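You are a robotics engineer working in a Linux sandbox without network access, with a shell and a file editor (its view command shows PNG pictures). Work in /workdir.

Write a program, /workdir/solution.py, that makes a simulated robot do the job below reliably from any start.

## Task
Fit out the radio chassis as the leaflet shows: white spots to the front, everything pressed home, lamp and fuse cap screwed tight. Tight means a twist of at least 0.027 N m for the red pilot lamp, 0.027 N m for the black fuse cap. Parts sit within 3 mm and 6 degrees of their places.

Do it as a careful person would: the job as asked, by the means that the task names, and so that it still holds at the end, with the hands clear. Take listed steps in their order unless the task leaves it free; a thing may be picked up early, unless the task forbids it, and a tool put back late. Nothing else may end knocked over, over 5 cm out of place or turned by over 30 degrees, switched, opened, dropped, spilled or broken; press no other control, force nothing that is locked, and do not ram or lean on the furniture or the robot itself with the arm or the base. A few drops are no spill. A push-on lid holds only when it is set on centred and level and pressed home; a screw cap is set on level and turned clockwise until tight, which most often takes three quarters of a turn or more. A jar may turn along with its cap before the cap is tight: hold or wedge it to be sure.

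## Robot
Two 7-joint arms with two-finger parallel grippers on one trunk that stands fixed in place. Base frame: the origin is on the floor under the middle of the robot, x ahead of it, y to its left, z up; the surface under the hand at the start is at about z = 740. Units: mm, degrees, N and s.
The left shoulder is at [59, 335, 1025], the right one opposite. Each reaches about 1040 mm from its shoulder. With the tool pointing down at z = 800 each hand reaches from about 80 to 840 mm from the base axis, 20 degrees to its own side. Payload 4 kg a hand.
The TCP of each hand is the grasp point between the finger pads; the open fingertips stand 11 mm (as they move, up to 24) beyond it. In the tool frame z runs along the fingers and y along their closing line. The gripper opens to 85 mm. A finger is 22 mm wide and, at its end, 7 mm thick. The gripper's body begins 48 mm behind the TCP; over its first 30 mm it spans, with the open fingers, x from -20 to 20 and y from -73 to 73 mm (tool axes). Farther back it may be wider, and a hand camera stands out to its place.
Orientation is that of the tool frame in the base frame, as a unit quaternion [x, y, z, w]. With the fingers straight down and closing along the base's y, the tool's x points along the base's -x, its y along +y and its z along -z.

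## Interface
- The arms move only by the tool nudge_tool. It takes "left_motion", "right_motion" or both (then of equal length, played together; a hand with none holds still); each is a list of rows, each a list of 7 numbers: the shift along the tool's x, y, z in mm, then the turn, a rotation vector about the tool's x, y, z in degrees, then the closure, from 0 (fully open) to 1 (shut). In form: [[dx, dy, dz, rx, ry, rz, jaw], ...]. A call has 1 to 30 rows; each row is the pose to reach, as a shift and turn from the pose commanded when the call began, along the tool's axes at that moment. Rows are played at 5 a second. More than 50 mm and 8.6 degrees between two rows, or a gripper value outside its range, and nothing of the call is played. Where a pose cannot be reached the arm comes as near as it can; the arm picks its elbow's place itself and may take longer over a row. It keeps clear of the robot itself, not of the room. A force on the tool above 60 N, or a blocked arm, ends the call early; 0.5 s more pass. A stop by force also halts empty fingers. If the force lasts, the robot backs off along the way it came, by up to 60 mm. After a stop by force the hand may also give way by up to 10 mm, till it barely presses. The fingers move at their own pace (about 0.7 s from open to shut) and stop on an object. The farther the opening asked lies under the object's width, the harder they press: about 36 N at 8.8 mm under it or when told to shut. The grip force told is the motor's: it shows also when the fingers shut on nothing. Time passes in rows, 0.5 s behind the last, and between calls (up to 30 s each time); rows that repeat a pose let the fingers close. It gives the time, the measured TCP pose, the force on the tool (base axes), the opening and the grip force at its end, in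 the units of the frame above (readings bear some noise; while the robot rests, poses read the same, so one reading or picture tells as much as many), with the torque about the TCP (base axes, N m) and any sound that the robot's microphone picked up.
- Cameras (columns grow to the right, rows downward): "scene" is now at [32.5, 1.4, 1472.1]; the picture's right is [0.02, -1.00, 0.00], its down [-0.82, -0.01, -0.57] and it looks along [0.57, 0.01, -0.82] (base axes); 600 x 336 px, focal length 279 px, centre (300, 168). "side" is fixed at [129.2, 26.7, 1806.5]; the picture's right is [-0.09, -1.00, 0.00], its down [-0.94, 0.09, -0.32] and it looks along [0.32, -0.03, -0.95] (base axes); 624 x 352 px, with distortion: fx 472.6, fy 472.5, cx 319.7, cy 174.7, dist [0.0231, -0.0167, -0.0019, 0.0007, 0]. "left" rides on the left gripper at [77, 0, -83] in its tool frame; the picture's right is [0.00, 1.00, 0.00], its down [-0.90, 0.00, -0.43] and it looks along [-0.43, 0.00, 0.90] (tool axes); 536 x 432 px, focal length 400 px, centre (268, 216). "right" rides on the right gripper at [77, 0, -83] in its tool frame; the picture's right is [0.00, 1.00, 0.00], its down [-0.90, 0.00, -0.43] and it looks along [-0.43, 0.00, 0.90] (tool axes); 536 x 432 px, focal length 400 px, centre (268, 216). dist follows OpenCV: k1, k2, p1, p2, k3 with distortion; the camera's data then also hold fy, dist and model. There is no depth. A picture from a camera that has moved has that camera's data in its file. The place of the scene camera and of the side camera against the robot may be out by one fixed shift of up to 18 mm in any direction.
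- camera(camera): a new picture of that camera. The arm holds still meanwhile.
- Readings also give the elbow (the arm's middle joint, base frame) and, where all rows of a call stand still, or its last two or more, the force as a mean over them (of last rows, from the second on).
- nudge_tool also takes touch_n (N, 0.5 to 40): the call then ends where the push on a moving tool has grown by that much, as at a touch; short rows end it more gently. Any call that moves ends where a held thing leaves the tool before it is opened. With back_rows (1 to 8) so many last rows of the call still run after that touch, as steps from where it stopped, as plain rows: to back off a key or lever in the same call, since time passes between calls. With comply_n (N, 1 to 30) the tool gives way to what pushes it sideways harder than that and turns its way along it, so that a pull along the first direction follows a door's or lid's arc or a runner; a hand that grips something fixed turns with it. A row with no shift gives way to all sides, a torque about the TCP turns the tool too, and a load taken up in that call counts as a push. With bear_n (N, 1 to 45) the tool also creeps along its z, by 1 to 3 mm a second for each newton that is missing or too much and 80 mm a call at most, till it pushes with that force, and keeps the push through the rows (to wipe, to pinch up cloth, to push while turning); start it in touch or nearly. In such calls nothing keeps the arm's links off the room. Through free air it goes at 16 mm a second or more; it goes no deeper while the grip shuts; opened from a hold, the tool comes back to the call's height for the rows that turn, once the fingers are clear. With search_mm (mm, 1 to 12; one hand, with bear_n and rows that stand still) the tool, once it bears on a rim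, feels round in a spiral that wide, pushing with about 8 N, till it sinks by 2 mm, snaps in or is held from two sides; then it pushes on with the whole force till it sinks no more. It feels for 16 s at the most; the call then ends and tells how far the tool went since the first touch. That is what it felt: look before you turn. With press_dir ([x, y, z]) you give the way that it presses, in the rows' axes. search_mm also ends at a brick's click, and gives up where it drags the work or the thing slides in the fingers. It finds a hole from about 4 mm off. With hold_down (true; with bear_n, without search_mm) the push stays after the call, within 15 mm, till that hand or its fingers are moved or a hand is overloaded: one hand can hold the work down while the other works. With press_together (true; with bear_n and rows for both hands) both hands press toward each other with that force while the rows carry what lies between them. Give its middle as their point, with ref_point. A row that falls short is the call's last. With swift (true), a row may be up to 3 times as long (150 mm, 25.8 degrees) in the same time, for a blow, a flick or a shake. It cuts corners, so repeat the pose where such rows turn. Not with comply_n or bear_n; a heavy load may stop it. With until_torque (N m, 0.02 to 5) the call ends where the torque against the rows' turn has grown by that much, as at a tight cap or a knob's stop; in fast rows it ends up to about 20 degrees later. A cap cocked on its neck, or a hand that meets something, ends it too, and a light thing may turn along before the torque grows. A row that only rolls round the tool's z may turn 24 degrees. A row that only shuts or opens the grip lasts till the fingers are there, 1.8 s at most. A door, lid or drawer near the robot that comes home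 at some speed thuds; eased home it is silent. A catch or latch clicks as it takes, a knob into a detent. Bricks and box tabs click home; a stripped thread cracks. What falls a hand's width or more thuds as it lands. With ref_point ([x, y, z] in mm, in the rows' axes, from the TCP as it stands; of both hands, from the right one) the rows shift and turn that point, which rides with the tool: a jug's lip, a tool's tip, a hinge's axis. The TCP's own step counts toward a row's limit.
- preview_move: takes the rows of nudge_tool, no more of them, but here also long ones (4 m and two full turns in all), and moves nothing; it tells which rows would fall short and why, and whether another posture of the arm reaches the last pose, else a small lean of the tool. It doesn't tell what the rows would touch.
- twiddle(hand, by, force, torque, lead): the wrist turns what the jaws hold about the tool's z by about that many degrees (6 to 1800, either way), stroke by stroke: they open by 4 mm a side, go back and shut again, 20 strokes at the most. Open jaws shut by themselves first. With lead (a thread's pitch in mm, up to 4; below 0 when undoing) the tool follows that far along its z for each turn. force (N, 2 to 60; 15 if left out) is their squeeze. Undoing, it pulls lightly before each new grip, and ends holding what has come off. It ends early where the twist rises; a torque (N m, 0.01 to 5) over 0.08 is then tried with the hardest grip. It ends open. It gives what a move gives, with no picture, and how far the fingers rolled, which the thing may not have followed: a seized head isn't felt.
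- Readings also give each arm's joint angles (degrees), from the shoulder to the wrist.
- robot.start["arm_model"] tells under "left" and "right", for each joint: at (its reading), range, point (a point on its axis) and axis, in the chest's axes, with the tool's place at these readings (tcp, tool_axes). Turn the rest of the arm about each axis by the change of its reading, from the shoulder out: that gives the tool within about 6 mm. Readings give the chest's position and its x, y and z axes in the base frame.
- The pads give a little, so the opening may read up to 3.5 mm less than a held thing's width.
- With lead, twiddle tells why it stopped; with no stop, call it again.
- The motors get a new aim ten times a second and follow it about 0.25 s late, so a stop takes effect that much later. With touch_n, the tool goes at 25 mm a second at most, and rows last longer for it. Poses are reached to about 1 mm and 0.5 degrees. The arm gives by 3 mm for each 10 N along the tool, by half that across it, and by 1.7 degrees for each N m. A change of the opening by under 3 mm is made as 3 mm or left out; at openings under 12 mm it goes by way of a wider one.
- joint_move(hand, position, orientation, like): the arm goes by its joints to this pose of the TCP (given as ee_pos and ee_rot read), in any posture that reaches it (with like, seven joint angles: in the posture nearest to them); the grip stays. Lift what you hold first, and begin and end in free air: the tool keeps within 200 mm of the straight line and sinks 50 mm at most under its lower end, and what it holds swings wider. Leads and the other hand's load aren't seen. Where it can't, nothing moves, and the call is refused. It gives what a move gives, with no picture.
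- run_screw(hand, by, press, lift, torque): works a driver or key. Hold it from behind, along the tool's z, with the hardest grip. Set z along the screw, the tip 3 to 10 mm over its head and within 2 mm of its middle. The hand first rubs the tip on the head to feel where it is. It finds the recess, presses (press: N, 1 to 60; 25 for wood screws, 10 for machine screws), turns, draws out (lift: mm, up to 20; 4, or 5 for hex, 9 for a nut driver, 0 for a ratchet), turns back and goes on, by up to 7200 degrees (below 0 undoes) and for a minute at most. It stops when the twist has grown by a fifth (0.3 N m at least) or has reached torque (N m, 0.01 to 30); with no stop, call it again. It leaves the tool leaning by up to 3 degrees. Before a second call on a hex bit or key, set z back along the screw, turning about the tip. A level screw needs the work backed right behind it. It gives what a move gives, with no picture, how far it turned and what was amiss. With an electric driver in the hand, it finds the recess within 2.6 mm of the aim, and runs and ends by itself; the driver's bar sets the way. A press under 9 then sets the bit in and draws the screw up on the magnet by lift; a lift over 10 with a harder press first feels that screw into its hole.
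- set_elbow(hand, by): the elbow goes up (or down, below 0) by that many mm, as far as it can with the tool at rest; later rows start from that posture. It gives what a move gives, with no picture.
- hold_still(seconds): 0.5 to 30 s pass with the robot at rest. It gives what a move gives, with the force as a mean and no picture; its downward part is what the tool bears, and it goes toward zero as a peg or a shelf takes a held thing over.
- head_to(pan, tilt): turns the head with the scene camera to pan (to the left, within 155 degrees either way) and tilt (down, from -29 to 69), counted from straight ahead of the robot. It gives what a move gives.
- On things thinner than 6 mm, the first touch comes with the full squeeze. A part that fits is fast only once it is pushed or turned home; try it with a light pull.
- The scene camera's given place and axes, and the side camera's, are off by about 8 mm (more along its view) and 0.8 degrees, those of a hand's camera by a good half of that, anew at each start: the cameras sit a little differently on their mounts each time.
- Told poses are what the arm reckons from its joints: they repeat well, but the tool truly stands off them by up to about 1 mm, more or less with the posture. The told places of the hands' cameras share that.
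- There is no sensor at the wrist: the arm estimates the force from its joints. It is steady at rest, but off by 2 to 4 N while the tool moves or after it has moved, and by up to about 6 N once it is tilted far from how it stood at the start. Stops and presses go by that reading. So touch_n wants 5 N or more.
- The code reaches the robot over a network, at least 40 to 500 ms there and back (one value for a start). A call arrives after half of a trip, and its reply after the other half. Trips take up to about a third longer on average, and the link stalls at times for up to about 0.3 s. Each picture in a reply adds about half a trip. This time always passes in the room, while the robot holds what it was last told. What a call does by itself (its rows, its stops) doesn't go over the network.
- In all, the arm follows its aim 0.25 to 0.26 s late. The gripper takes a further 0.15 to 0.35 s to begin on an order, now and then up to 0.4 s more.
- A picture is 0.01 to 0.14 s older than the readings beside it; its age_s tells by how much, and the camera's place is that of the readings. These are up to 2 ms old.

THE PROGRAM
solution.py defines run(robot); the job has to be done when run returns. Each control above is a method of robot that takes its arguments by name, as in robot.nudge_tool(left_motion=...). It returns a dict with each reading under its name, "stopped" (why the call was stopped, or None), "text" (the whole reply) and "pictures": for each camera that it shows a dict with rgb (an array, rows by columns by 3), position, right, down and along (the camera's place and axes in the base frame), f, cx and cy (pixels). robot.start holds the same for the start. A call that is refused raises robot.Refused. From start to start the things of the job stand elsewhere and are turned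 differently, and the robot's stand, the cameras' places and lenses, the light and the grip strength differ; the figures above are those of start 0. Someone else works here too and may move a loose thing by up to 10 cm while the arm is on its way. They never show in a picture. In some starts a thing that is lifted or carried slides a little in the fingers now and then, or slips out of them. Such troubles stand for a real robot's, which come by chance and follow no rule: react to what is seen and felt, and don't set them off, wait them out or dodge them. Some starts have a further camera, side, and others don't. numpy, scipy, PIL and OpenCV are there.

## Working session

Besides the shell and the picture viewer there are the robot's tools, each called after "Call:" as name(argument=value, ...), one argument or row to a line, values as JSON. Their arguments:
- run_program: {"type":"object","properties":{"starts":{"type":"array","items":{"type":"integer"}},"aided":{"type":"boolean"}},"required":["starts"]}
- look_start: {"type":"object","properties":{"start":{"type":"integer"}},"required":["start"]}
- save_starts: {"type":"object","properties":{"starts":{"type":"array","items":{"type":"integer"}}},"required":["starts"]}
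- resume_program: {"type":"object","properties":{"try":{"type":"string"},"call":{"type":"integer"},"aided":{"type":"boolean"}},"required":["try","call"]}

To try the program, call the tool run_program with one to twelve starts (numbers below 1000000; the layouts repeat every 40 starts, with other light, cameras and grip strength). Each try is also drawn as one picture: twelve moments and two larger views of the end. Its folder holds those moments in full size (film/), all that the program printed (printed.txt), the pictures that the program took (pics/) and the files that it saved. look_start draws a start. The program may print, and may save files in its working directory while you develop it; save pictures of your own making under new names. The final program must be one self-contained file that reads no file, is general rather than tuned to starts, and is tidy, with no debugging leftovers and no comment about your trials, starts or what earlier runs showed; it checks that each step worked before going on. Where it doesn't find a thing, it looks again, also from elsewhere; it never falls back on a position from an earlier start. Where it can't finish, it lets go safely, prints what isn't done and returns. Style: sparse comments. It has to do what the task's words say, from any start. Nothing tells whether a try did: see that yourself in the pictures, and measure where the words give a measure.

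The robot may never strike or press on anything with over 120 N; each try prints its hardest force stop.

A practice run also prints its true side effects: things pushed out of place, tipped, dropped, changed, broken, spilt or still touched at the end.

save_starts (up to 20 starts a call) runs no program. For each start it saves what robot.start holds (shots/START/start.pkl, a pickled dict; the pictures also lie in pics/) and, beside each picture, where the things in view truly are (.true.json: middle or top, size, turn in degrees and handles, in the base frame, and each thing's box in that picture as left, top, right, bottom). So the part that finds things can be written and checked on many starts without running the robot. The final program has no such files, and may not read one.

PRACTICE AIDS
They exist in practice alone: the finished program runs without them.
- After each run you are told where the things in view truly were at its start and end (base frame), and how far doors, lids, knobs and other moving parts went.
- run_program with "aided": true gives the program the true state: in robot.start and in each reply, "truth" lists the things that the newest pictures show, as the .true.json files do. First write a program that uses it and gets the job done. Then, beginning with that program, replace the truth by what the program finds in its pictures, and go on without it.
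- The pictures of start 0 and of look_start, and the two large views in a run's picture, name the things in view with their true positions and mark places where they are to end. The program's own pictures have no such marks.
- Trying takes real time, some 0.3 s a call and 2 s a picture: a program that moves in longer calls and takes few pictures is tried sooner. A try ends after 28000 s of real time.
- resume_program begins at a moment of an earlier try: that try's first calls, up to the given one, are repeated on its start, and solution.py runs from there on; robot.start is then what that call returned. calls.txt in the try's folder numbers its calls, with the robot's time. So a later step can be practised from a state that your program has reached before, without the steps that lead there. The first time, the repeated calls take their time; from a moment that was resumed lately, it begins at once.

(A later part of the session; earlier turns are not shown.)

```bash
cd /workdir && cat src/c_view.py src/d_find.py
```

```text
# ---------------------------------------------------------------- pictures

class View:
    """A picture with the place of its camera."""

    def __init__(self, picture, mount_error=np.zeros(6), gain=np.ones(3), fingers=None):
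        self.f, self.c = picture["f"], np.array([picture["cx"], picture["cy"]]) - 0.5
        self.raw = np.asarray(picture["rgb"], np.float32)
        if picture.get("dist") is not None:
            lens, ideal = (np.array([[self.f, 0, self.c[0]], [0, fy, self.c[1]], [0, 0, 1]])
                           for fy in (picture["fy"], self.f))
            self.raw = cv2.undistort(self.raw, lens, np.asarray(picture["dist"], float), None, ideal)
        self.size = np.array(self.raw.shape[1::-1])
        self.told = shift(*picture["position"])
        self.told[:3, :3] = np.transpose([picture["right"], picture["down"], picture["along"]])
        self.fingers = fingers
        self.correct(mount_error, gain)

    def correct(self, mount_error, gain):
        self.pose = self.told @ nudged(mount_error)
        self.eye = self.pose[:3, 3]
        self.rgb = self.raw * np.float32(gain)
        self.smooth = cv2.GaussianBlur(self.rgb, (0, 0), 0.7)
        self.chroma, self.maps = chroma(self.smooth), {}

    def project(self, points, pose=None):
        local = to_local(self.pose if pose is None else pose, points)
        return local[..., :2] / np.maximum(local[..., 2:], 1) * self.f + self.c

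    def on_level(self, pixels, z):
        flat = (np.asarray(pixels, float) - self.c) / self.f
        ray = flat @ self.pose[:3, :2].T + self.pose[:3, 2]
        return self.eye + ray * (z - self.eye[2]) / np.minimum(ray[..., 2:], -1e-3)

    @staticmethod
    def sample(image, pixels):
        """image at an array of pixels with two leading dimensions."""
        return cv2.remap(image, pixels.astype(np.float32), None, cv2.INTER_LINEAR, borderMode=cv2.BORDER_REPLICATE)

    def sees(self, points, solids=()):
        pixels = self.project(points)
        seen = ((pixels > 2) & (pixels < self.size - 3)).all(-1)
        if self.fingers:
            seen[seen] = ~self.fingers.hides(points[seen], self.eye, 0.8)
        for solid in solids:
            seen[seen] = ~solid.hides(points[seen], self.eye)
        return seen

    def likeness(self, material):
        if material not in self.maps:
            shade, gloss, hue, brightness = map(np.float32, MATERIALS[material])
            spread = np.array([hue, hue, brightness])
            offset, run = (self.chroma - shade) / spread, (gloss - shade) / spread
            offset -= np.clip(offset @ run / (run @ run), 0, 1)[..., None] * run
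            self.maps[material] = 1 / (1 + ((offset * offset) @ np.ones(3, np.float32) / 5) ** 2)
        return self.maps[material]

    def evidence(self, material):
        """Per pixel, from 1 where it shows the material to -1 where it shows bare furniture."""
        ground = np.max([self.likeness(m) for m in ("baize", "wood", "enamel")], 0)
        if material == "pins":
            glint = cv2.morphologyEx(np.log(self.smooth.min(-1) + 15), cv2.MORPH_TOPHAT, np.ones((9, 9)))
            return cv2.blur(cv2.dilate(np.clip(glint * 3 - 0.5, -0.3, 1), np.ones((5, 5))), (5, 5))
        if material == "mirror":
            return 0.5 - 0.3 * ground
        if material == "glass":
            return (0.9 - ground * 1.2) * (np.linalg.norm(self.chroma[..., :2], axis=-1) < 0.42)
        return self.likeness(material) - ground

    def paint(self, image, points, value, rim=3):
        """Fills the outline of a convex body."""
        points = points[to_local(self.pose, points)[:, 2] > 10]
        if len(points) > 2:
            outline = cv2.convexHull(self.project(points).round().astype(np.int32))
            cv2.polylines(cv2.fillConvexPoly(image, outline, value), [outline], True, value, rim)


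def level_grid(pose, half, cell):
    """Points of a level grid round a pose; rows run along its y, columns along its x."""
    x, y = np.meshgrid(*(np.arange(-int(h / cell), int(h / cell) + 1) * cell for h in half))
    return to_world(pose, np.stack([x, y, 0 * x], -1))


def chroma(rgb):
    """Red and blue against green, and brightness, all as logarithms."""
    log = np.log(np.maximum(rgb, 0) + 6)
    return np.stack([log[..., 0] - log[..., 1], log[..., 2] - log[..., 1], log.mean(-1)], -1).astype(np.float32)


def plan_photo(views, grid, solids=()):
    """The mean chroma that the views show at a grid of points; nan where none sees."""
    total, weight = 0.0, 0.0
    for view in views:
        seen = view.sees(grid, solids)[..., None]
        total, weight = total + seen * view.sample(view.chroma, view.project(grid)), weight + seen
    return np.float32(np.where(weight > 0, total / np.maximum(weight, 1), np.nan))


def match_board(board, views, centre, reach, yaws, cell, solids=()):
    """The pose within reach of centre at which a drawing of the board fits best, and the fit."""
    plan = level_grid(np.eye(4), board.half + 14, cell)[..., :2]
    inside = (abs(plan) < board.half).all(-1)
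    drawing = np.where(inside[..., None], board.colour, BAIZE).astype(np.float32)
    for x, y, radius, colour in board.discs:
        drawing[np.linalg.norm(plan - [x, y], axis=-1) < radius] = colour
    weights = np.float32([1, 1, 0.4])
    drawing = chroma(cv2.GaussianBlur(drawing, (0, 0), 0.8)) * weights
    origin = shift(centre[0], centre[1], board.top)
    grid = level_grid(origin, [np.hypot(*board.half + 14) + reach] * 2, cell)
    photo = plan_photo(views, grid, solids) * weights
    photo = np.where(np.isnan(photo), drawing.mean((0, 1)), photo)
    best = (None, -1.0)
    for yaw in yaws:
        cells = level_grid(rz(yaw), board.half + 14 + reach, cell)[..., :2] / cell + len(grid) // 2
        scores = cv2.matchTemplate(View.sample(photo, cells), drawing, cv2.TM_CCOEFF_NORMED)
        x, y = np.meshgrid(*((np.arange(n) - (n - 1) / 2) * cell for n in scores.shape[::-1]))
        i = np.where(np.hypot(x, y) <= reach, scores, -1).argmax()
        if scores.flat[i] > best[1]:
            best = origin @ rz(yaw) @ shift(x.flat[i], y.flat[i]), float(scores.flat[i])
    return best


def find_leaflet(views, chassis):
    """The pose behind the chassis at which there is paper inside the sheet's rim and none outside."""
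    run = np.linspace(0.05, 0.95, 12)
    rim = np.array([point for t in run for point in ((1, t, 1, 0), (-1, t, -1, 0), (2 * t - 1, 1, 0, 1),
                                                     (2 * t - 1, 0, 0, -1))])
    points, outward = rim[:, [0, 1, 1]] * LEAFLET_CORNER, unit(rim[:, [2, 3, 3]] * LEAFLET_CORNER)
    pose = shift(chassis.pose[0, 3] + 180, chassis.pose[1, 3], TABLE) @ rz(-90)
    for step, count, margin in ((14, 12, 12), (4, 5, 5), (1.5, 3, 3)):
        cells = np.arange(-count, count + 1) * step
        poses = np.array([pose @ shift(x, y) @ rz(turn) for x in cells for y in cells for turn in cells[::2] / 5])
        score = 0.0
        for view in views:
            inner, outer = ((points + side * outward) @ poses[:, :3, :3].transpose(0, 2, 1) + poses[:, None, :3, 3]
                            for side in (-margin, margin))
            paper = [view.sample(view.likeness("paper"), view.project(side)) for side in (inner, outer)]
            score += ((paper[0] - paper[1]) * view.sees(inner, [chassis]) * view.sees(outer, [chassis])).sum(1)
        pose = poses[score.argmax()]
    return pose


def find_edges(view, pixels, normals, materials, reach):
    """Offsets along the normals to the likeliest edges, and how distinct these are."""
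    steps = np.arange(-reach - 1.5, reach + 1.6, 0.5)
    lines = pixels[:, None] + normals[:, None] * steps[:, None]
    sideways = normals[:, None, ::-1] * [1, -1]
    colours = sum(view.sample(view.smooth, lines + k * sideways) for k in (-1.2, 0, 1.2)) / 3
    change = np.linalg.norm(colours[:, 2:] - colours[:, :-2], axis=-1)
    inner = change[:, 1:-1]
    contrast = inner / np.sqrt(colours[:, 2:-2].mean(-1) + 20)
    peak = (inner >= change[:, :-2]) & (inner > change[:, 2:])
    merit = peak * np.sqrt(contrast) * np.exp(-0.5 * (steps[2:-2] / reach) ** 2)
    for material in set(materials) & set(MATERIALS):
        own = view.sample(view.likeness(material), lines[materials == material])
        own = np.pad(own, ((0, 0), (3, 3)), "edge")
        merit[materials == material] *= 1 + 0.7 * (own[:, :-10] - own[:, 10:])
    row, i = np.arange(len(pixels)), merit.argmax(1)
    before, at, after = change[row, i], change[row, i + 1], change[row, i + 2]
    offset = steps[2:-2][i] + 0.25 * np.clip((after - before) / (2 * at - before - after + 1e-6), -1, 1)
    return offset, np.clip(contrast[row, i] * peak[row, i] / 0.6 - 0.35, 0, 1)


def fit_edges(views, outline, draw, spread, reaches=(5, 4, 3, 2, 1.5)):
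    """Moves a model till its edges lie on those of the pictures.

    outline(view, x) gives the model's visible edges, as Shape.edges does, and
    draw(view, x, points) their pixels, for the unknowns x, which are near 0 within spread.
    Returns x, the share of edge points that found an edge, and how many there were.
    """
    spread = np.asarray(spread, float)
    x, support, count = np.zeros(len(spread)), 0.0, 0
    for reach in reaches:
        slopes, offsets, weights = [], [], []
        for view in views:
            points, tangents, materials = outline(view, x)
            if len(points) == 0:
                continue
            pixels = draw(view, x, points)
            normals = unit(draw(view, x, points + 0.3 * tangents) - pixels)[:, ::-1] * [-1, 1]
            offset, weight = find_edges(view, pixels, normals, materials, reach)
            slopes.append(np.transpose([((draw(view, x + 0.01 * d, points) - pixels) * normals).sum(1) / 0.01
                                        for d in np.eye(len(x))]))
            offsets.append(offset)
            weights.append(weight)
        if not slopes:
            return x, 0.0, 0
        slope, offset, weight = map(np.concatenate, (slopes, offsets, weights))
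        step = np.zeros(len(x))
        for scale in (0.7 * reach, 0.45 * reach, 0.3 * reach, 0.3 * reach):
            w = weight / (1 + ((offset - slope @ step) / max(scale, 0.6)) ** 2) ** 2 / 2
            step = np.linalg.solve(slope.T * w @ slope + np.diag(spread ** -2), slope.T * w @ offset - x / spread ** 2)
        x = x + step
        support, count = float(np.mean(weight * (abs(offset - slope @ step) < 0.9))), len(offset)
    return x, support, count


def board_outline(board, view, pose, solids):
    edges = board.edges()
    seen = view.sees(to_world(pose, edges[0]), solids)
    return [column[seen] for column in edges]


def refine_board(board, pose, views, solids=(), spread=(5, 5, 2)):
    def moved(x):
        return pose @ shift(x[0], x[1]) @ rz(x[2])

    outlines = {view: board_outline(board, view, pose, solids) for view in views}
    x, support, count = fit_edges(views, lambda view, x: outlines[view],
                                  lambda view, x, points: view.project(to_world(moved(x), points)), spread)
    return moved(x), support, count


def calibrate_camera(chassis, views):
    """From views at several wrist turns: the error of the camera's mount and the chassis pose."""
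    rough = {}
    for view in views:
        yaw = bearing(chassis.pose[:3, 0])
        pose, _ = match_board(chassis, [view], chassis.pose[:3, 3], 24, yaw + np.arange(-2, 2.1), 2)
        points = board_outline(chassis, view, pose, [chassis])[0]
        x, support, _ = fit_edges([view], lambda v, x: board_outline(chassis, v, pose, [chassis]),
                                  lambda v, x, p: v.project(to_world(pose @ nudged(x), p)),
                                  (6, 6, 10, 0.6, 0.6, 2), (12, 10, 8, 6, 4, 3, 2, 1.5))
        if support > 0.45:
            rough[view] = points, view.project(to_world(pose @ nudged(x), points))
    if len(rough) < 3:
        return np.zeros(6), chassis.pose, np.inf

    def chassis_pose(x):
        return chassis.pose @ shift(x[6], x[7]) @ rz(x[8])

    def misses(x):
        seen = [view.project(to_world(chassis_pose(x), points), view.told @ nudged(x)) - pixels
                for view, (points, pixels) in rough.items()]
        return np.r_[np.concatenate(seen).ravel(), x[:6] / [3, 3, 6, 0.25, 0.25, 0.25]]

    solution = least_squares(misses, np.zeros(9), loss="soft_l1")
    return solution.x[:6], chassis_pose(solution.x), float(np.sqrt(np.mean(solution.fun ** 2)))


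def colour_gain(chassis, views):
    """The factors that give the chassis its known colour."""
    grid = level_grid(chassis.pose, chassis.half - 5, 6)
    colours = [view.sample(view.raw, view.project(grid))[view.sees(grid, [chassis])] for view in views]
    return chassis.colour / np.median(np.concatenate(colours), 0)


# ---------------------------------------------------------------- recognising parts

class Matcher:
    """Rates poses of one shape by how well its colours fit the views.

    masks are 0 on the pixels that belong to other things; solids may stand before the shape.
    """

    def __init__(self, shape, views, masks, solids):
        self.shape, self.views, self.masks, self.solids = shape, views, masks, solids
        self.points = np.float32(np.r_[shape.centres[:, ::2].reshape(-1, 3), shape.pins])
        self.normals = np.float32(np.r_[shape.normals[:, ::2].reshape(-1, 3), 0 * shape.pins])
        self.areas = np.float32(np.r_[2 * shape.areas[:, ::2].ravel(), [0.8 * shape.stem] * len(shape.pins)])
        self.is_pin = ~self.normals.any(1)
        materials = [*shape.materials[:, ::2].ravel(), *["pins"] * len(shape.pins)]
        self.materials, self.layer = np.unique(materials, return_inverse=True)
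        self.beyond = np.float32(4 + 4 * (np.arange(len(self.points)) % 3))
        self.layers = {}

    def rate(self, poses, manner):
        """The share of the shape that is seen as it should be, less what goes on beyond its outline."""
        fit, seen = np.zeros(len(poses)), np.zeros(len(poses))
        centres = poses[:, :3, 3] + self.shape.middle * poses[:, :3, 2]
        for view, mask in zip(self.views, self.masks):
            chosen = view.sees(centres + 5 * UP, self.solids)
            if not chosen.any():
                continue
            if view not in self.layers:
                self.layers[view] = np.array([view.evidence(m) * mask for m in self.materials])
            local = np.float32(inverse(view.pose) @ poses[chosen]).transpose(0, 2, 1)
            points, normals = self.points @ local[:, :3, :3] + local[:, None, 3, :3], self.normals @ local[:, :3, :3]
            facing = -np.einsum("hnk,hnk->hn", normals, points) / np.linalg.norm(local[:, None, 3, :3], axis=-1)
            rim = (abs(facing) < 0.2) & ~self.is_pin
            points += normals * (rim * self.beyond)[..., None]
            column, row = (np.clip(points[..., k] / points[..., 2] * view.f + view.c[k] + 0.5, 0, view.size[k] - 1)
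                           .astype(int) for k in (0, 1))
            value = self.layers[view][self.layer, row, column]
            shown = np.where(self.is_pin, manner != "sunk", facing * (facing >= 0.2))
            fit[chosen] += (shown * value - 0.8 * rim * np.maximum(value - 0.3, 0)) @ self.areas
            seen[chosen] += (shown * (0.3 + 0.7 * mask[row, column])) @ self.areas
        return fit / (seen + 0.06 * self.areas.sum())

    def improve(self, pose, manner, frame=np.eye(4)):
        """Climbs to the best pose nearby."""
        spread = {"sunk": (2, 2, 0, 0, 0, 6), "level": (5, 5, 0, 0, 0, 12), "leaning": (4, 4, 4, 11, 11, 9),
                  "held": (4, 0, 6, 0, 6, 0)}[manner]
        chance = np.random.default_rng(0)
        middle = frame.copy()
        middle[:3, 3] = to_world(pose, self.shape.middle * UP)
        x, spread = np.zeros(6), np.array(spread, float)
        for _ in range(7):
            tries = x + spread * np.r_[np.zeros((1, 6)), chance.normal(size=(9 * np.count_nonzero(spread), 6))]
            moves = np.tile(np.eye(4), (len(tries), 1, 1))
            moves[:, :3, 3], moves[:, :3, :3] = tries[:, :3], Rotation.from_rotvec(tries[:, 3:], True).as_matrix()
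            poses = middle @ moves @ inverse(middle) @ pose
            rating = self.rate(poses, manner)
            order = np.argsort(-rating)
            x, spread = tries[order[:4]].mean(0), spread * 0.68
        return poses[order[0]], rating[order[0]]


def refine_part(shape, pose, views, solids, spread, frame=np.eye(4), reaches=(6, 4, 3, 2, 1.5)):
    """Fits a part's edges; spread gives its freedom along and about the axes of the frame."""
    pivot = frame.copy()
    pivot[:3, 3] = to_world(pose, shape.middle * UP)
    rest = inverse(pivot) @ pose

    def moved(x):
        return pivot @ nudged(x) @ rest

    def outline(view, x):
        edges = shape.edges(to_local(moved(x), view.eye))
        seen = view.sees(to_world(moved(x), edges[0]), solids)
        return [column[seen] for column in edges]

    x, support, count = fit_edges(views, outline, lambda view, x, points: view.project(to_world(moved(x), points)),
                                  spread, reaches)
    fitted = moved(x)
    if not shape.depth:
        fitted = fitted @ rz(bearing(pose[:3, 0] @ fitted[:3, :3]))
    return fitted, support if count > 15 else 0.0


SPOT_TURNS = np.arange(0, 360, 1.5)


def find_spot(part, pose, view, solids, within=180):
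    """The turn about the part's axis that brings the pose in line with the white spot, or None."""
    sites = [(np.array([0, -part.shape.radius_at(22.5) - 0.85, 22.5]), 5 * UP, np.array([0, -1, 0]))]
    if "copper" in part.shape.materials:
        sites.append((np.array([0, -8.5, part.shape.height + 0.95]), np.array([0, 3.5, 0]), UP))
    poses = np.array([pose @ rz(turn) for turn in SPOT_TURNS])
    across = np.array([2.5, 0, 0])
    steps = (-0.55, 0, 0.55)
    patches = [[(a, b) for b in steps] for a in (*steps, -1.9, 1.9)] + [[(a, b) for a in steps] for b in (-1.7, 1.7)]
    whiteness = 2 * np.log(view.smooth.min(-1) + 20) - np.log(view.smooth.max(-1) + 20)
    score = np.zeros(len(poses))
    for centre, along, normal in sites:
        local = centre + np.reshape(patches, (-1, 2)) @ [across, along]
        points = local @ poses[:, :3, :3].transpose(0, 2, 1) + poses[:, None, :3, 3]
        pixels, toward = view.project(points), unit(view.eye - points[:, 4, None])
        values = view.sample(whiteness, pixels).reshape(len(poses), -1, 3).mean(-1)
        size = np.linalg.norm(pixels[:, [1, 3]] - pixels[:, [7, 5]], axis=-1).min(1)
        rays = to_local(pose, points[:, 4, None] + toward * np.arange(12, 70, 8)[:, None])
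        shown = view.sees(points[:, 10::3], solids).all(-1) & (part.shape.distance(rays).min(1) > 1) & (size > 2)
        shown &= (toward[:, 0] * (poses[:, :3, :3] @ normal)).sum(-1) > 0.1
        contrast = values[:, :3].mean(1) - (values[:, 3:5].mean(1) + values[:, 5:].mean(1)) / 2
        framed = values[:, :3].mean(1) - np.maximum(values[:, 3:5].max(1), values[:, 5:].mean(1))
        best = np.argmax(framed * shown * (abs(wrap(SPOT_TURNS)) <= within))
        if framed[best] > 0.15 + within / 900 and np.take(shown, best + np.arange(-3, 4), mode="wrap").all():
            near = abs(wrap(SPOT_TURNS - SPOT_TURNS[best])) < 25
            score += np.maximum(contrast - 0.6 * contrast[best], 0) * near
    if not score.any():
        return None
    offsets = wrap(SPOT_TURNS - SPOT_TURNS[score.argmax()])
    return wrap(SPOT_TURNS[score.argmax()] + np.average(offsets, weights=score * (abs(offsets) < 25)))
```

```bash
cd /workdir && cat src/e_bench.py src/f_plan.py
```

```text
# ---------------------------------------------------------------- the bench

EASE = ("metal", "red", "blue", "green", "yellow", "gold", "orange", "cream", "brown", "grey", "black")


class Bench:
    """What is known of the things on the table."""

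    def __init__(self):
        self.chassis, self.rack, self.tray = self.boards = make_boards()
        self.leaflet = make_leaflet()
        self.steps = leaflet_steps()
        self.parts = [part for step in self.steps for part in step]
        self.table = np.zeros((0, 1, 2), np.float32)

    def solids(self, but=()):
        things = (*self.boards, self.leaflet, *self.parts)
        return [thing for thing in things if thing.pose is not None and thing not in but]

    def room(self, points, margins=0.0, but=()):
        """The least distance from the points to the table and the things on it, if under 25."""
        points, margins = np.asarray(points), np.broadcast_to(margins, len(points))
        least = min((points[:, 2] - TABLE - margins).min(), 25)
        for solid in self.solids(but):
            low, high = solid.bounds()
            near = ((points > low - 30) & (points < high + 30)).all(1)
            if near.any():
                least = min(least, (solid.distance(points[near]) - margins[near]).min())
        return least

    def hand_room(self, pose, opening, but=()):
        points, margins = hand_points(round(opening))
        return self.room(to_world(pose, points), margins, but)

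    def ground(self, point):
        return max([TABLE] + [board.top for board in self.boards if board.covers(point)])

    def holes(self):
        return to_world(self.rack.pose, [(x, y, 0) for x, y, _ in RACK_HOLES])

    def free_places(self, part, near, count=8):
        """The nearest level places with room all round for the part."""
        disc = np.concatenate([circle(0, 0, 0, (part.shape.height / 2 + 24) * share, 16)[0] for share in (0.3, 0.65, 1)])
        grid = level_grid(shift(*near[:2]), (360, 360), 24).reshape(-1, 3)
        places = []
        for place in sorted(grid, key=lambda place: np.linalg.norm(place[:2] - near[:2])):
            if len(places) < count and self.on_table(place, 90):
                place = place + self.ground(place) * UP
                if (all(np.linalg.norm(place - other) > 80 for other in places)
                        and all(np.ptp(1 * board.covers(place + disc)) == 0 for board in self.boards)
                        and not self.chassis.covers(place) and self.room(place + disc + 14 * UP, but=[part]) > 12):
                    places.append(place)
        return places

    def seat(self, part, height):
        return self.chassis.pose @ shift(*part.socket, height)

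    def in_socket(self, part):
        foot = to_local(self.seat(part, part.entry), part.pose[:3, 3])
        return np.hypot(*foot[:2]) < 4 and foot[2] < -2 and lean(part.pose) < 6

    def doubt(self, point):
        """Has the loose parts near a point looked for again."""
        for part in self.parts:
            part.sure &= part.fitted or part.pose is not None and np.linalg.norm(part.centre - point) > 120

    def add_table(self, view):
        """Widens the table's known outline by the baize that the view shows."""
        baize = cv2.findNonZero(cv2.erode(np.uint8(view.likeness("baize") > 0.85), np.ones((7, 7))))
        if baize is not None:
            points = np.float32(view.on_level(baize[::7], TABLE)[..., :2])
            points = points[np.linalg.norm(points[:, 0] - view.eye[:2], axis=-1) < 600]
            self.table = cv2.convexHull(np.r_[self.table, points]) if len(points) else self.table

    def on_table(self, point, margin=0.0):
        return cv2.pointPolygonTest(self.table, (float(point[0]), float(point[1])), True) > margin

    def matcher(self, part, views, held=False):
        fittings = [box for box in self.chassis.corners[1:] if np.linalg.norm(box.mean(0)[:2] - part.socket) > 5]
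        bodies = [*to_world(self.chassis.pose, fittings), *to_world(self.leaflet.pose, self.leaflet.corners)]
        bodies += [to_world(other.pose, other.shape.hull) for other in self.parts
                   if other is not part and (other.sure or other.fitted)]
        bodies *= not held
        masks = [np.pad(np.ones(view.size[::-1] - 2, np.uint8), 1) for view in views]
        for view, mask in zip(views, masks):
            for body in (*bodies, *to_world(view.fingers.pose, view.fingers.corners)):
                view.paint(mask, body, 0)
        return Matcher(part.shape, views, masks, [self.chassis])

    def resting_poses(self, part, view, pixel):
        """Ways in which the part could rest on the ray through a pixel, as (poses, manner)."""
        for (manner, poses, anchors), level in itertools.product(part.shape.rests, {TABLE, *(b.top for b in self.boards)}):
            for anchor in anchors:
                place = view.on_level(pixel, level + anchor) - anchor * UP
                possible = self.on_table(place, -5) or any(board.covers(place, 60) for board in self.boards)
                if manner == "leaning":
                    possible &= any(board.covers(place, 30) and board.top > level for board in self.boards)
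                elif manner == "sunk" and part.kind == "plug":
                    hole = min(self.holes(), key=lambda hole: np.linalg.norm(hole - place))
                    place, possible = hole, np.linalg.norm(hole - place) < 25
                elif manner == "sunk":
                    possible = self.tray.covers(place)
                if possible and self.ground(place) == level:
                    yield shift(*place) @ poses, manner

    def guesses(self, part, matcher, near, reach):
        """The likeliest resting poses at the patches of the part's colour, as (pose, manner)."""
        rated = {}
        for view, mask in zip(matcher.views, matcher.masks):
            patches = cv2.medianBlur(np.uint8(view.evidence(part.colour) * mask > 0.4), 3)
            _, _, sizes, pixels = cv2.connectedComponentsWithStats(patches)
            within = np.linalg.norm((view.on_level(pixels, TABLE + 35) - near)[:, :2], axis=1) < reach
            for i in [i for i in np.argsort(-sizes[:, 4]) if i and within[i] and sizes[i, 4] > 35][:10]:
                for poses, manner in self.resting_poses(part, view, pixels[i]):
                    place = (*(poses[0, :3, 3] // 6), len(poses), manner)
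                    if place not in rated:
                        rating = matcher.rate(poses, manner)
                        rated[place] = rating.max(), poses[rating.argmax()], manner
        best = []
        for _, pose, manner in sorted(rated.values(), key=lambda guess: -guess[0]):
            if len(best) < 7 and all(np.linalg.norm(pose - other) > 9 for other, _ in best):
                best.append((pose, manner))
        return best

    def can_lean(self, part, pose):
        body = to_world(pose, part.shape.hull)
        upper = body[body[:, 2] > self.ground(to_world(pose, part.shape.middle * UP)) + 9]
        return len(upper) == 0 or self.room(upper, but=[part]) < 6 or self.chassis.covers(body).any()

    def recognise(self, part, views, near, reach):
        """The best pose of the part within reach of a point, and its merit from 0 to 1."""
        shape, matcher = part.shape, self.matcher(part, views)
        tries = [(*matcher.improve(pose, manner), manner) for pose, manner in self.guesses(part, matcher, near, reach)]
        tries.sort(key=lambda result: -result[1])
        finalists = [(pose, manner) for pose, rating, manner in tries[:5] if rating > 0.6 * tries[0][1]]
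        finalists += [(pose @ shift(z=2 * shape.middle) @ ry(180), manner) for pose, manner in finalists[:2] if manner != "sunk"]
        finalists += [(matcher.improve(pose, "leaning")[0], "leaning") for pose, manner in finalists[:2]
                      if manner == "level" and self.can_lean(part, pose)]
        if part.pose is not None and self.in_socket(part):
            yaw = bearing(part.pose[:3, 0] @ self.chassis.pose[:3, :3])
            finalists += [(self.seat(part, height) @ rz(yaw), "sunk") for height in (part.home, part.entry - 5)]
        if part.sure:
            sunk = part.pose[2, 3] < self.ground(part.pose[:3, 3]) - 5 and lean(part.pose) < 4
            finalists.append((part.pose, "sunk" if sunk else "level" if abs(wrap(lean(part.pose), 90)) < 4 else "leaning"))
        best = None, 0.0
        for pose, manner in finalists:
            as_before = pose is part.pose
            spread = (2, 2, 2, 4, 4, 4) if manner == "leaning" else (2, 2, 0.3, 0.6, 0.6, 4)
            pose, support = refine_part(shape, pose, views, self.solids([part]), spread)
            merit = np.sqrt(max(matcher.rate(pose[None], manner)[0], 0) * support) * (1 + 0.12 * as_before)
            merit += {"sunk": 0.04, "level": 0.05 * pose[2, 2] * (part.kind == "push"), "leaning": -0.04}[manner]
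            merit -= 0.1 * (pose[2, 2] < -0.9) + 0.15 * np.linalg.norm((pose[:3, 3] - near)[:2] / reach) ** 4
            if merit > best[1] and (manner != "leaning" or self.can_lean(part, pose)):
                best = pose, merit
        return best

    def is_gone(self, part, views):
        """Whether views that ought to show the part where it was show something else."""
        solids = self.solids([part])
        ends = to_world(part.pose, np.outer([part.shape.middle, part.shape.height], UP))
        views = [view for view in views if view.sees(ends + 5 * UP, solids).all()]
        if not views:
            return False
        pose, support = refine_part(part.shape, part.pose, views, solids, (1.5, 1.5, 0.5, 1, 1, 2), reaches=(4, 2, 1.5))
        return self.matcher(part, views, held=True).rate(pose[None], "sunk")[0] * support < 0.05

    def review(self, views):
        for part in self.parts:
            part.sure = part.sure and (part.fitted or not self.is_gone(part, views))

    def identify(self, parts, views, near, reach):
        """Places those of the parts that the views show; the easy ones go first and mask the rest."""
        for part in sorted(parts, key=lambda part: (EASE.index(part.colour), -part.shape.height)):
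            pose, merit = self.recognise(part, views, near, reach)
            if merit > 0.35:
                part.is_seen_at(pose)


# ---------------------------------------------------------------- planning

# purpose: fit (into its socket), stand (upright, to take it anew), lay (where there is more
# room) or drag (away from a wall). grasp: the tool's pose in the part's frame.
Move = namedtuple("Move", "purpose arm part grasp width opening target cost")
PURPOSES = ("fit", "stand", "lay", "drag")
HOVER = 50.0


def grasp_turns(purpose, part, pose):
    """Turns of the tool in the part's frame that leave the jaws about level, each with its cost."""
    shape, upright = part.shape, abs(pose[2, 2]) > 0.98
    if shape.depth or upright:
        azimuths = range(0, 360, 90 if shape.depth else 15)
    else:
        azimuths = bearing(pose[2]) + np.array([0, 180])
    turns = []
    for azimuth, pitch in itertools.product(azimuths, np.arange(-180, 180, 7.5)):
        off_spot = abs(wrap(azimuth + 90)) * (part.period == 360 and purpose == "fit")
        if purpose == "fit" and part.kind == "plug" and (off_spot > 50 or abs(pitch) > 46 or not upright):
            continue
        if purpose == "lay":
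            turns.append((0, rz(azimuth) @ ry(pitch) @ rx(180)))
        elif abs(pitch) <= 60:
            turns.append((abs(pitch) + pitch ** 2 / 100 + off_spot / 4, rz(azimuth) @ ry(pitch) @ rx(180)))
    if purpose == "lay" and shape.height < 75:
        turns += [(40, rz(bearing(pose[2]) + roll) @ ry(90) @ rx(180) @ rz(end))
                  for roll in range(-30, 31, 10) for end in (90, -90)]
    return [(cost + 180 - lean(pose @ turn), turn) for cost, turn in turns
            if lean(pose @ turn) > 118 and abs((pose @ turn)[2, 1]) < 0.42]


def lying(shape, pose):
    """The part on its side on a level at the origin, with the same side up as in the pose."""
    roll = bearing(pose[2]) - wrap(bearing(pose[2]), 90) * bool(shape.depth)
    flat = ry(-90) @ rz(-roll) @ shift(z=-shape.height / 2)
    return shift(z=-to_world(flat, shape.hull)[:, 2].min()) @ flat


def way_out(tool):
    """Up, as nearly as the jaws can go without moving toward what is between them."""
    return unit(UP - tool[2, 1] * tool[:3, 1])


class Planner:
    """Chooses the next move that brings a part nearer to its socket."""

    def __init__(self, bench, arms):
        self.bench, self.arms = bench, arms
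        self.failed = []

    def by_distance(self, pose):
        return sorted(self.arms, key=lambda arm: np.linalg.norm(arm.shoulder - pose[:3, 3]))

    def plan(self, part):
        arms = self.by_distance(part.pose)
        fits = [move for arm in arms if (move := self.cheapest("fit", arm, part, part.pose))]
        if fits:
            return min(fits, key=lambda move: move.cost + 25 * (move.arm is not arms[0]))
        return self.regrasp(part) or self.drag(arms[0], part)

    def regrasp(self, part):
        return next(filter(None, (self.cheapest(purpose, arm, part, part.pose)
                                  for arm in self.by_distance(part.pose) for purpose in ("stand", "lay"))), None)

    def make_room(self, part):
        """A move that takes the nearest loose neighbour out of the way."""
        loose = [other for other in self.bench.parts if other is not part and other.pose is not None and not other.fitted]
        near = sorted((np.linalg.norm(other.centre - part.centre), i) for i, other in enumerate(loose))
        moves = filter(None, (self.regrasp(loose[i]) for distance, i in near if distance < 100))
        return next((move for move in moves if np.linalg.norm(move.target[:2, 3] - part.centre[:2]) > 100), None)

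    def leads_on(self, purpose, part, pose):
        arms = self.by_distance(pose)[:1 + (purpose == "stand")]
        return purpose == "fit" or any(self.cheapest(later, arm, part, pose, np.inf)
                                       for later in PURPOSES[:PURPOSES.index(purpose)] for arm in arms)

    def cheapest(self, purpose, arm, part, pose, margin=3.0):
        """A move whose cost is within the margin of the least, or None."""
        targets = self.targets(purpose, part, pose)
        spin = tilt_and_spin(arm.aim)[2]
        turns = [(cost + abs(wrap(bearing((pose @ turn)[:3, 0]) - spin)) / 40, turn)
                 for cost, turn in grasp_turns(purpose, part, pose)]
        best, limit, leads_on = None, np.inf, {}
        for cost, turn in sorted(turns, key=lambda turn: turn[0]):
            rough = shift(z=part.shape.grips[0]) @ turn @ shift(z=-10)
            if cost >= limit or (cost := cost + self.strain(arm, pose @ rough)) >= limit:
                continue
            ends = []
            for extra, grasp, width, opening in self.grips(part.shape, turn):
                if cost + extra + min(ends, default=[0])[0] >= limit:
                    continue
                start = cost + extra + self.crowding(arm, pose @ grasp, opening, part)
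                if start < limit and not ends:
                    ends = sorted((far + self.strain(arm, target @ rough, pose @ rough), i)
                                  for i, (far, target) in enumerate(targets) if cost + far < limit)
                for end, i in ends:
                    if start + end >= limit or list(leads_on.values()).count(False) > 20:
                        break
                    total = start + end + self.crowding(arm, targets[i][1] @ grasp, opening, part)
                    if total < limit and i not in leads_on:
                        leads_on[i] = self.leads_on(purpose, part, targets[i][1])
                    if total < limit and leads_on[i]:
                        best = Move(purpose, arm, part, grasp, width, opening, targets[i][1], total)
                        limit = total - margin
        return best

    @staticmethod
    def grips(shape, turn):
        """Places of the fingers for a turn of the tool, as (cost, grasp, width, opening)."""
        heights = [shape.height / 2] if abs(turn[2, 1]) > 0.9 else shape.grips
        for rank, height in enumerate(heights):
            body = to_local(shift(z=height) @ turn, shape.hull)
            width = np.ptp(body[np.hypot(body[:, 0], body[:, 2]) < 12, 1])
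            for depth, shallow in ((16, 0), (10, 2), (6, 6), (4, 14), (1, 20 if shape.depth else 50)):
                grasp = shift(z=height) @ turn @ shift(z=depth - tip_length(width))
                for gap, narrow in ((12, 0), (7, 8)):
                    yield 10 * rank + shallow + narrow, grasp, width, min(width + gap, 85)

    def drag(self, arm, part):
        """Sweeps a part that can't be gripped to where it can, with the fingers astride it or shut behind it."""
        bench, shape, centre = self.bench, part.shape, part.centre
        body = to_world(part.pose, shape.hull)
        upper = body[body[:, 2] > body[:, 2].min() + 9]
        least = min(bench.room(upper, but=[part]), 1) - 2
        across = bearing(part.pose[:3, 2]) + np.array([90, -90])
        ways = [(way, True) for way in across] + [(bearing(board.pose[:3, 0]) + turn, False) for board in bench.boards
                                                  for turn in range(0, 360, 45) if board.covers(centre, 60)]
        options = []
        for (way, astride), length in itertools.product(ways, (22, 40, 70, 110)):
            ahead = rz(way)[:3, 0]
            steps = [ahead * step for step in np.linspace(0, length, length // 10 + 1)]
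            if not bench.on_table(centre + steps[-1], 45) or any(bench.room(upper + s, but=[part]) < least for s in steps):
                continue
            opening = 2 * shape.radius + 6 if astride else 0
            tips = centre if astride else centre + ahead * (((body - centre) @ ahead).min() - 18)
            for height, tilt, spin in itertools.product(np.arange(centre[2] - 2, body[:, 2].max() - 4, 2),
                                                        (0, 15, -15, 30, -30), range(90, 450, 180 if astride else 90)):
                tool = tool_pose((*tips[:2], height), (0, 0, way + spin)) @ ry(tilt) @ shift(z=-tip_length(opening))
                cost = self.strain(arm, tool) + length / 3 + 30 * (not astride)
                if cost < np.inf and all(self.crowding(arm, shift(*s) @ tool, opening, part) < np.inf for s in steps):
                    travel = steps[-1] + ahead * 5 * (not astride)
                    options.append(Move("drag", arm, part, inverse(part.pose) @ tool, 0, opening,
                                        shift(*travel) @ part.pose, cost))
                    break
        options.sort(key=lambda move: move.cost)
        return next((move for move in options[:24] if self.leads_on("drag", part, move.target)), next(iter(options), None))

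    def strain(self, arm, pose, before=None):
        """The cost of a pose near the limits of the arm or near one that failed; inf if out of reach."""
        above = shift(z=HOVER + 15) @ pose
        if arm.slack(above) < 0:
            return np.inf
        q = arm.posture(pose)
        if q is None or arm.posture(above) is None:
            return np.inf
        excess = [35 - q[5], q[5] - 100, (abs(q[4]) - 70) / 2, (abs(q[6]) - 140) / 2, abs(q[2]) / 4,
                  q[3] - 125, (15 - arm.slack(above)) / 3]
        cost = np.maximum(excess, 0).sum()
        if before is not None:
            cost += abs(arm.posture(before) - q)[4:].sum() / 25
        return cost + 40 * sum(np.linalg.norm((pose - other)[:3] * [60, 60, 60, 1]) < 25 for other in self.failed)

    def crowding(self, arm, tool, opening, part):
        """The cost of little room for the hand on its way to a pose; inf if it doesn't get there."""
        room = np.inf
        for height in (0, 14, 35):
            room = min(room, self.bench.hand_room(shift(*way_out(tool) * height) @ tool, opening, [part]))
            if room < 1:
                return np.inf
        if any(arm.posture(shift(z=height) @ tool) is None for height in (0, HOVER + 5)):
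            return np.inf
        return 8 * max(2.5 - room, 0) + max(6 - room, 0) / 2

    def targets(self, purpose, part, pose):
        """Poses that the part can be brought to, each with its cost."""
        bench, shape = self.bench, part.shape
        if purpose == "fit":
            return [(0, bench.seat(part, part.home) @ rz(yaw)) for yaw in range(0, 360, part.period or 15)]
        if purpose == "stand" and part.kind == "plug":
            places = [hole for hole in bench.holes()[:-1] if bench.room([hole + 26 * UP], but=[part]) > 24]
            rest = shift(z=-shape.base)
        elif purpose == "stand":
            places, rest = bench.free_places(part, pose[:3, 3]) * (part.kind == "push"), np.eye(4)
        else:
            places, rest = bench.free_places(part, pose[:3, 3]), lying(shape, pose)
        return [(np.linalg.norm(place - pose[:3, 3]) / 40 + np.linalg.norm(place[:2] - [400, 250]) / 40,
                 shift(*place) @ rz(yaw) @ rest) for place in places for yaw in range(0, 360, 20)]
```

```bash
cd /workdir && cat src/g_scout.py
```

```text
# ---------------------------------------------------------------- getting about and looking

class Scout:
    """Moves the hands through free air and keeps the bench up to date from their cameras."""

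    def __init__(self, robot):
        self.robot, self.bench = robot, Bench()
        self.left, self.right = self.arms = Arm(robot, "left"), Arm(robot, "right")
        self.active = None

    def travel(self, arm, goal, opening=None):
        if arm.posture(goal) is None:
            raise Trouble("a pose is out of reach")
        if opening is not None and not arm.load:
            arm.jaw = float(1 - opening / 85)
        if not arm.is_at(arm.aim):
            arm.aim = arm.pose

        def room(pose):
            least = self.bench.hand_room(pose, max(arm.opening, 85 * (1 - arm.jaw)), [arm.load])
            if arm.load:
                body = arm.load.shape.hull
                least = min(least, self.bench.room(to_world(pose @ inverse(arm.grasp), body), but=[arm.load]))
            return least

        wanted = min(room(arm.aim) - 1, room(goal) - 1, 22)
        for extra in (0, 25, 50, 80, 120, 170):
            poses = arm.route(goal, max(arm.aim[2, 3], goal[2, 3]) + extra)
            if all(room(pose) >= wanted for pose in poses):
                break
        stopped = arm.play(poses)
        if not arm.is_at(goal):
            stopped = arm.swing(goal)
        if not arm.is_at(goal):
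            raise Trouble(f"the {arm.side} arm fell short: {stopped}")

    def park(self, arm):
        poses = [tool_pose((380, 620 * arm.sign, 1010), (0, 0, tilt_and_spin(arm.aim)[2] + turn))
                 for turn in (0, 60, -60, 120, -120)]
        goal = min((pose for pose in poses if arm.posture(pose) is not None), key=arm.effort)
        self.travel(arm, goal)
        if arm.is_twisted():
            arm.swing(goal)

    def use(self, arm):
        if arm is not self.active:
            self.park(self.right if arm is self.left else self.left)
            self.active = arm

    def viewpoint(self, arm, point, azimuth, seen_at):
        """A tool pose that has the point at seen_at in its frame and the camera toward the azimuth."""
        axis = unit(np.cross(UP, arm.shoulder - point))
        for tilt, back in itertools.product((0, 8, 16, 24, 32, 42, -12, -24), (0, 40)):
            pose = tool_pose(point, (*axis[:2] * tilt, azimuth)) @ shift(*np.negative(seen_at) - back * UP)
            if arm.slack(pose) > 10 and arm.posture(pose) is not None and self.bench.hand_room(pose, 85) > 20:
                return pose
        return None

    def picture(self, arm):
        picture = self.robot.camera(camera=arm.side)["pictures"][arm.side]
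        view = View(picture, arm.mount_error, arm.gain, Blocks(finger_boxes(arm.opening), arm.pose))
        if arm.mount_error.any():
            self.bench.add_table(view)
        return view

    def look_round(self, arm, point, seen_at, count):
        """Views from all sides, taken in one sweep of the wrist."""
        self.use(arm)
        sweeps = []
        for first in np.arange(0, 360 / count, 15):
            poses = [self.viewpoint(arm, point, first + i * 360 / count, seen_at) for i in range(count)]
            sweep = sorted(((arm.posture(pose)[6], pose) for pose in poses if pose is not None), key=lambda s: s[0])
            sweeps += [sweep, sweep[::-1]] if sweep else []
        views = []
        for _, pose in min(sweeps, key=lambda s: abs(s[0][0] - arm.joints[6]) - 360 * len(s), default=[]):
            self.travel(arm, pose, 85)
            views.append(self.picture(arm))
        return views

    def look_from(self, arm, point, azimuth, seen_at, but=()):
        """A view of the point from as near to the azimuth as the arm reaches and nothing hides it."""
        self.use(arm)
        for turn in sorted(range(-165, 181, 15), key=abs):
            pose = self.viewpoint(arm, point, azimuth + turn, seen_at)
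            if pose is not None and not any(solid.hides(point[None], to_world(pose, CAMERA))[0]
                                            for solid in self.bench.solids(but)):
                self.travel(arm, pose, 85)
                return self.picture(arm)
        raise Trouble("there is no place to look from")

    def overview(self):
        """Places the boards roughly from the head camera."""
        bench = self.bench
        for pan, tilt in ((0, 55), (0, 42), (25, 50), (-25, 50), (0, 68)):
            self.robot.head_to(pan=pan, tilt=tilt)
            scene = View(self.robot.camera(camera="scene")["pictures"]["scene"])
            pose, fit = match_board(bench.chassis, [scene], (560, 0), 350, range(0, 360, 5), 6)
            sides = [match_board(bench.tray, [scene], pose[:3, 3] + [0, y, 0], 230, range(0, 180, 6), 6)
                     for y in (330, -330)]
            if fit > 0.42 and min(fit for _, fit in sides) > 0.3:
                bench.chassis.pose, bench.rack.pose, bench.tray.pose = pose, sides[0][0], sides[1][0]
                scene.correct(np.zeros(6), colour_gain(bench.chassis, [scene]))
                bench.leaflet.pose = find_leaflet([scene], bench.chassis)
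                return
        raise Trouble("the chassis, the rack and the tray are not in sight")

    def calibrate(self, arm):
        """Finds, on the chassis, how the hand camera sits on its mount and how it renders colours."""
        chassis = self.bench.chassis
        for height in (150, 175, 130):
            before = chassis.pose
            views = self.look_round(arm, before[:3, 3], (0, 0, height), 4)
            views += self.look_round(arm, before[:3, 3], (-90, 0, height + 70), 2)
            yaws = bearing(before[:3, 0]) + np.arange(-12, 13, 2)
            chassis.pose, _ = match_board(chassis, views, before[:3, 3], 130, yaws, 3)
            mount_error, chassis.pose, miss = calibrate_camera(chassis, views)
            if miss < 0.8:
                for view in views:
                    view.correct(mount_error, arm.gain)
                arm.mount_error, arm.gain = mount_error, colour_gain(chassis, views)
                return
        raise Trouble(f"the chassis is not clear in the {arm.side} hand's camera")

    def sweep(self, arm, board, count):
        """Looks over the rack or the tray, places it exactly and returns the views."""
        bench, views = self.bench, []
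        for height in (290, 250, 320):
            views += self.look_round(arm, board.pose[:3, 3], (0, 0, height), count)
            yaws = bearing(board.pose[:3, 0]) + np.add.outer(np.arange(0, 360, 90), np.arange(-10, 11, 2)).ravel()
            pose, _ = match_board(board, views, board.pose[:3, 3], 80, yaws, 3, [bench.chassis])
            board.pose, support, _ = refine_board(board, pose, views, [bench.chassis])
            if support > 0.4:
                return views
        raise Trouble(f"the {board.name} is not clear in the {arm.side} hand's camera")

    def survey(self):
        bench = self.bench
        for arm in self.arms:
            self.park(arm)
        self.overview()
        rough = bench.chassis.pose
        plugs = [part for part in bench.parts if part.kind == "plug"]
        others = [part for part in bench.parts if part.kind != "plug"]
        for arm, board, count, parts, reach in ((self.left, bench.rack, 6, plugs, 400),
                                                (self.right, bench.tray, 3, others, 260)):
            self.calibrate(arm)
            views = self.sweep(arm, board, count)
            bench.identify(parts, views, board.pose[:3, 3], reach)
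        bench.leaflet.pose = shift(*np.clip((bench.chassis.pose - rough)[:2, 3], -30, 30)) @ bench.leaflet.pose
        for part in bench.parts:
            if not part.sure:
                with suppress(Trouble):
                    self.search(part)

    def nearest_arm(self, point):
        return min(self.arms, key=lambda arm: np.linalg.norm(arm.shoulder - point) - 120 * (arm is self.active))

    def search(self, part):
        """Looks for a part round where it was last, and then over the whole bench."""
        bench = self.bench
        store = bench.rack if part.kind == "plug" else bench.tray
        places = [] if part.pose is None else [(part.centre, 190, 170)]
        places += [(store.pose[:3, 3], 290, 340), (bench.chassis.pose[:3, 3], 230, 300)]
        places += [(place, 230, 220) for place in circle(*store.pose[:3, 3], 200, 4)[0]]
        for place, height, reach in places:
            place = np.r_[place[:2], bench.ground(place)]
            views = self.look_round(self.nearest_arm(place), place, (0, 0, height), 3 if reach < 300 else 5)
            bench.review(views)
            bench.identify([other for other in bench.parts if not (other.sure or other.fitted)], views, place, reach)
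            if part.sure:
                return
        part.pose = None
        raise Trouble("it is nowhere to be seen")

    def confirm(self, part, view):
        """Takes the part's exact pose from a close view."""
        pose, merit = self.bench.recognise(part, [view], part.centre, 130)
        if merit < 0.35:
            part.sure = False
            raise Trouble("it is not where it was")
        part.is_seen_at(pose)
        turn = find_spot(part, part.pose, view, self.bench.solids([part])) if part.period == 360 else None
        if turn is not None:
            part.pose, part.spot_known = part.pose @ rz(turn), True
        elif not part.spot_known and lean(part.pose) > 45:
            part.pose = part.pose @ rz(bearing(to_local(part.pose, view.eye)) - 90)

    def look_for_spot(self, part):
        arm, azimuth = self.nearest_arm(part.centre), bearing(-part.pose[:3, 1])
        for turn in (0, 120, -120, 60, -60, 180):
            view = self.look_from(arm, to_world(part.pose, 25 * UP), azimuth + turn, (-40, 0, 135), [part])
            self.confirm(part, view)
            if part.spot_known or lean(part.pose) > 11:
                return
        raise Trouble("its white spot is not to be seen")

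    def check_load(self, arm, view):
        """Measures how the held part sits in the fingers."""
        part = arm.load
        matcher = self.bench.matcher(part, [view], held=True)
        slid = np.array([shift(z=-drop) @ part.pose for drop in range(0, 31, 3)])
        slid = matcher.improve(slid[matcher.rate(slid, "held").argmax()], "held", arm.pose)[0]
        fits = []
        for start, spread, favour in ((part.pose, (1.2, 0.4, 1, 0.7, 2, 1), 1.15), (slid, (3, 0.5, 4, 1, 5, 1), 1)):
            pose, support = refine_part(part.shape, start, [view], [], spread, arm.pose)
            fits.append((favour * np.sqrt(max(matcher.rate(pose[None], "held")[0], 0) * support), pose))
        merit, pose = max(fits, key=lambda fit: fit[0])
        if merit > 0.3:
            turn = find_spot(part, pose, view, [], 40 if part.spot_known else 180) if part.period == 360 else None
            part.pose = pose if turn is None or not part.spot_known else pose @ rz(turn)
            arm.grasp = inverse(part.pose) @ arm.pose

    def check_board(self, arm, board, view):
        """Follows a board in a view, or in more if it is not where it was; returns how it has moved."""
        before, solids = board.pose, self.bench.solids([self.bench.leaflet])
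        board.pose, support, count = refine_board(board, before, [view], solids, (1.5, 1.5, 0.3))
        if support < 0.35 and count > 40 and board is self.bench.chassis:
            views = self.look_round(arm, before[:3, 3], (70, 0, 260), 3)
            pose, _ = match_board(board, views, before[:3, 3], 120, bearing(before[:3, 0]) + np.arange(-40, 41, 2), 3)
            board.pose, _, _ = refine_board(board, pose, views)
        for part in self.bench.parts:
            if part.fitted:
                part.pose = self.bench.seat(part, part.home)
        return board.pose @ inverse(before)

    def inspect(self):
        """Whether every part is seen in its place; those that are not count as undone again."""
        bench = self.bench
        centre = bench.chassis.pose[:3, 3]
        views = self.look_round(self.nearest_arm(centre), centre, (0, 0, 210), 3)
        for part in bench.parts:
            if bench.is_gone(part, views):
                part.fitted = part.sure = False
        return all(part.fitted for part in bench.parts)
```

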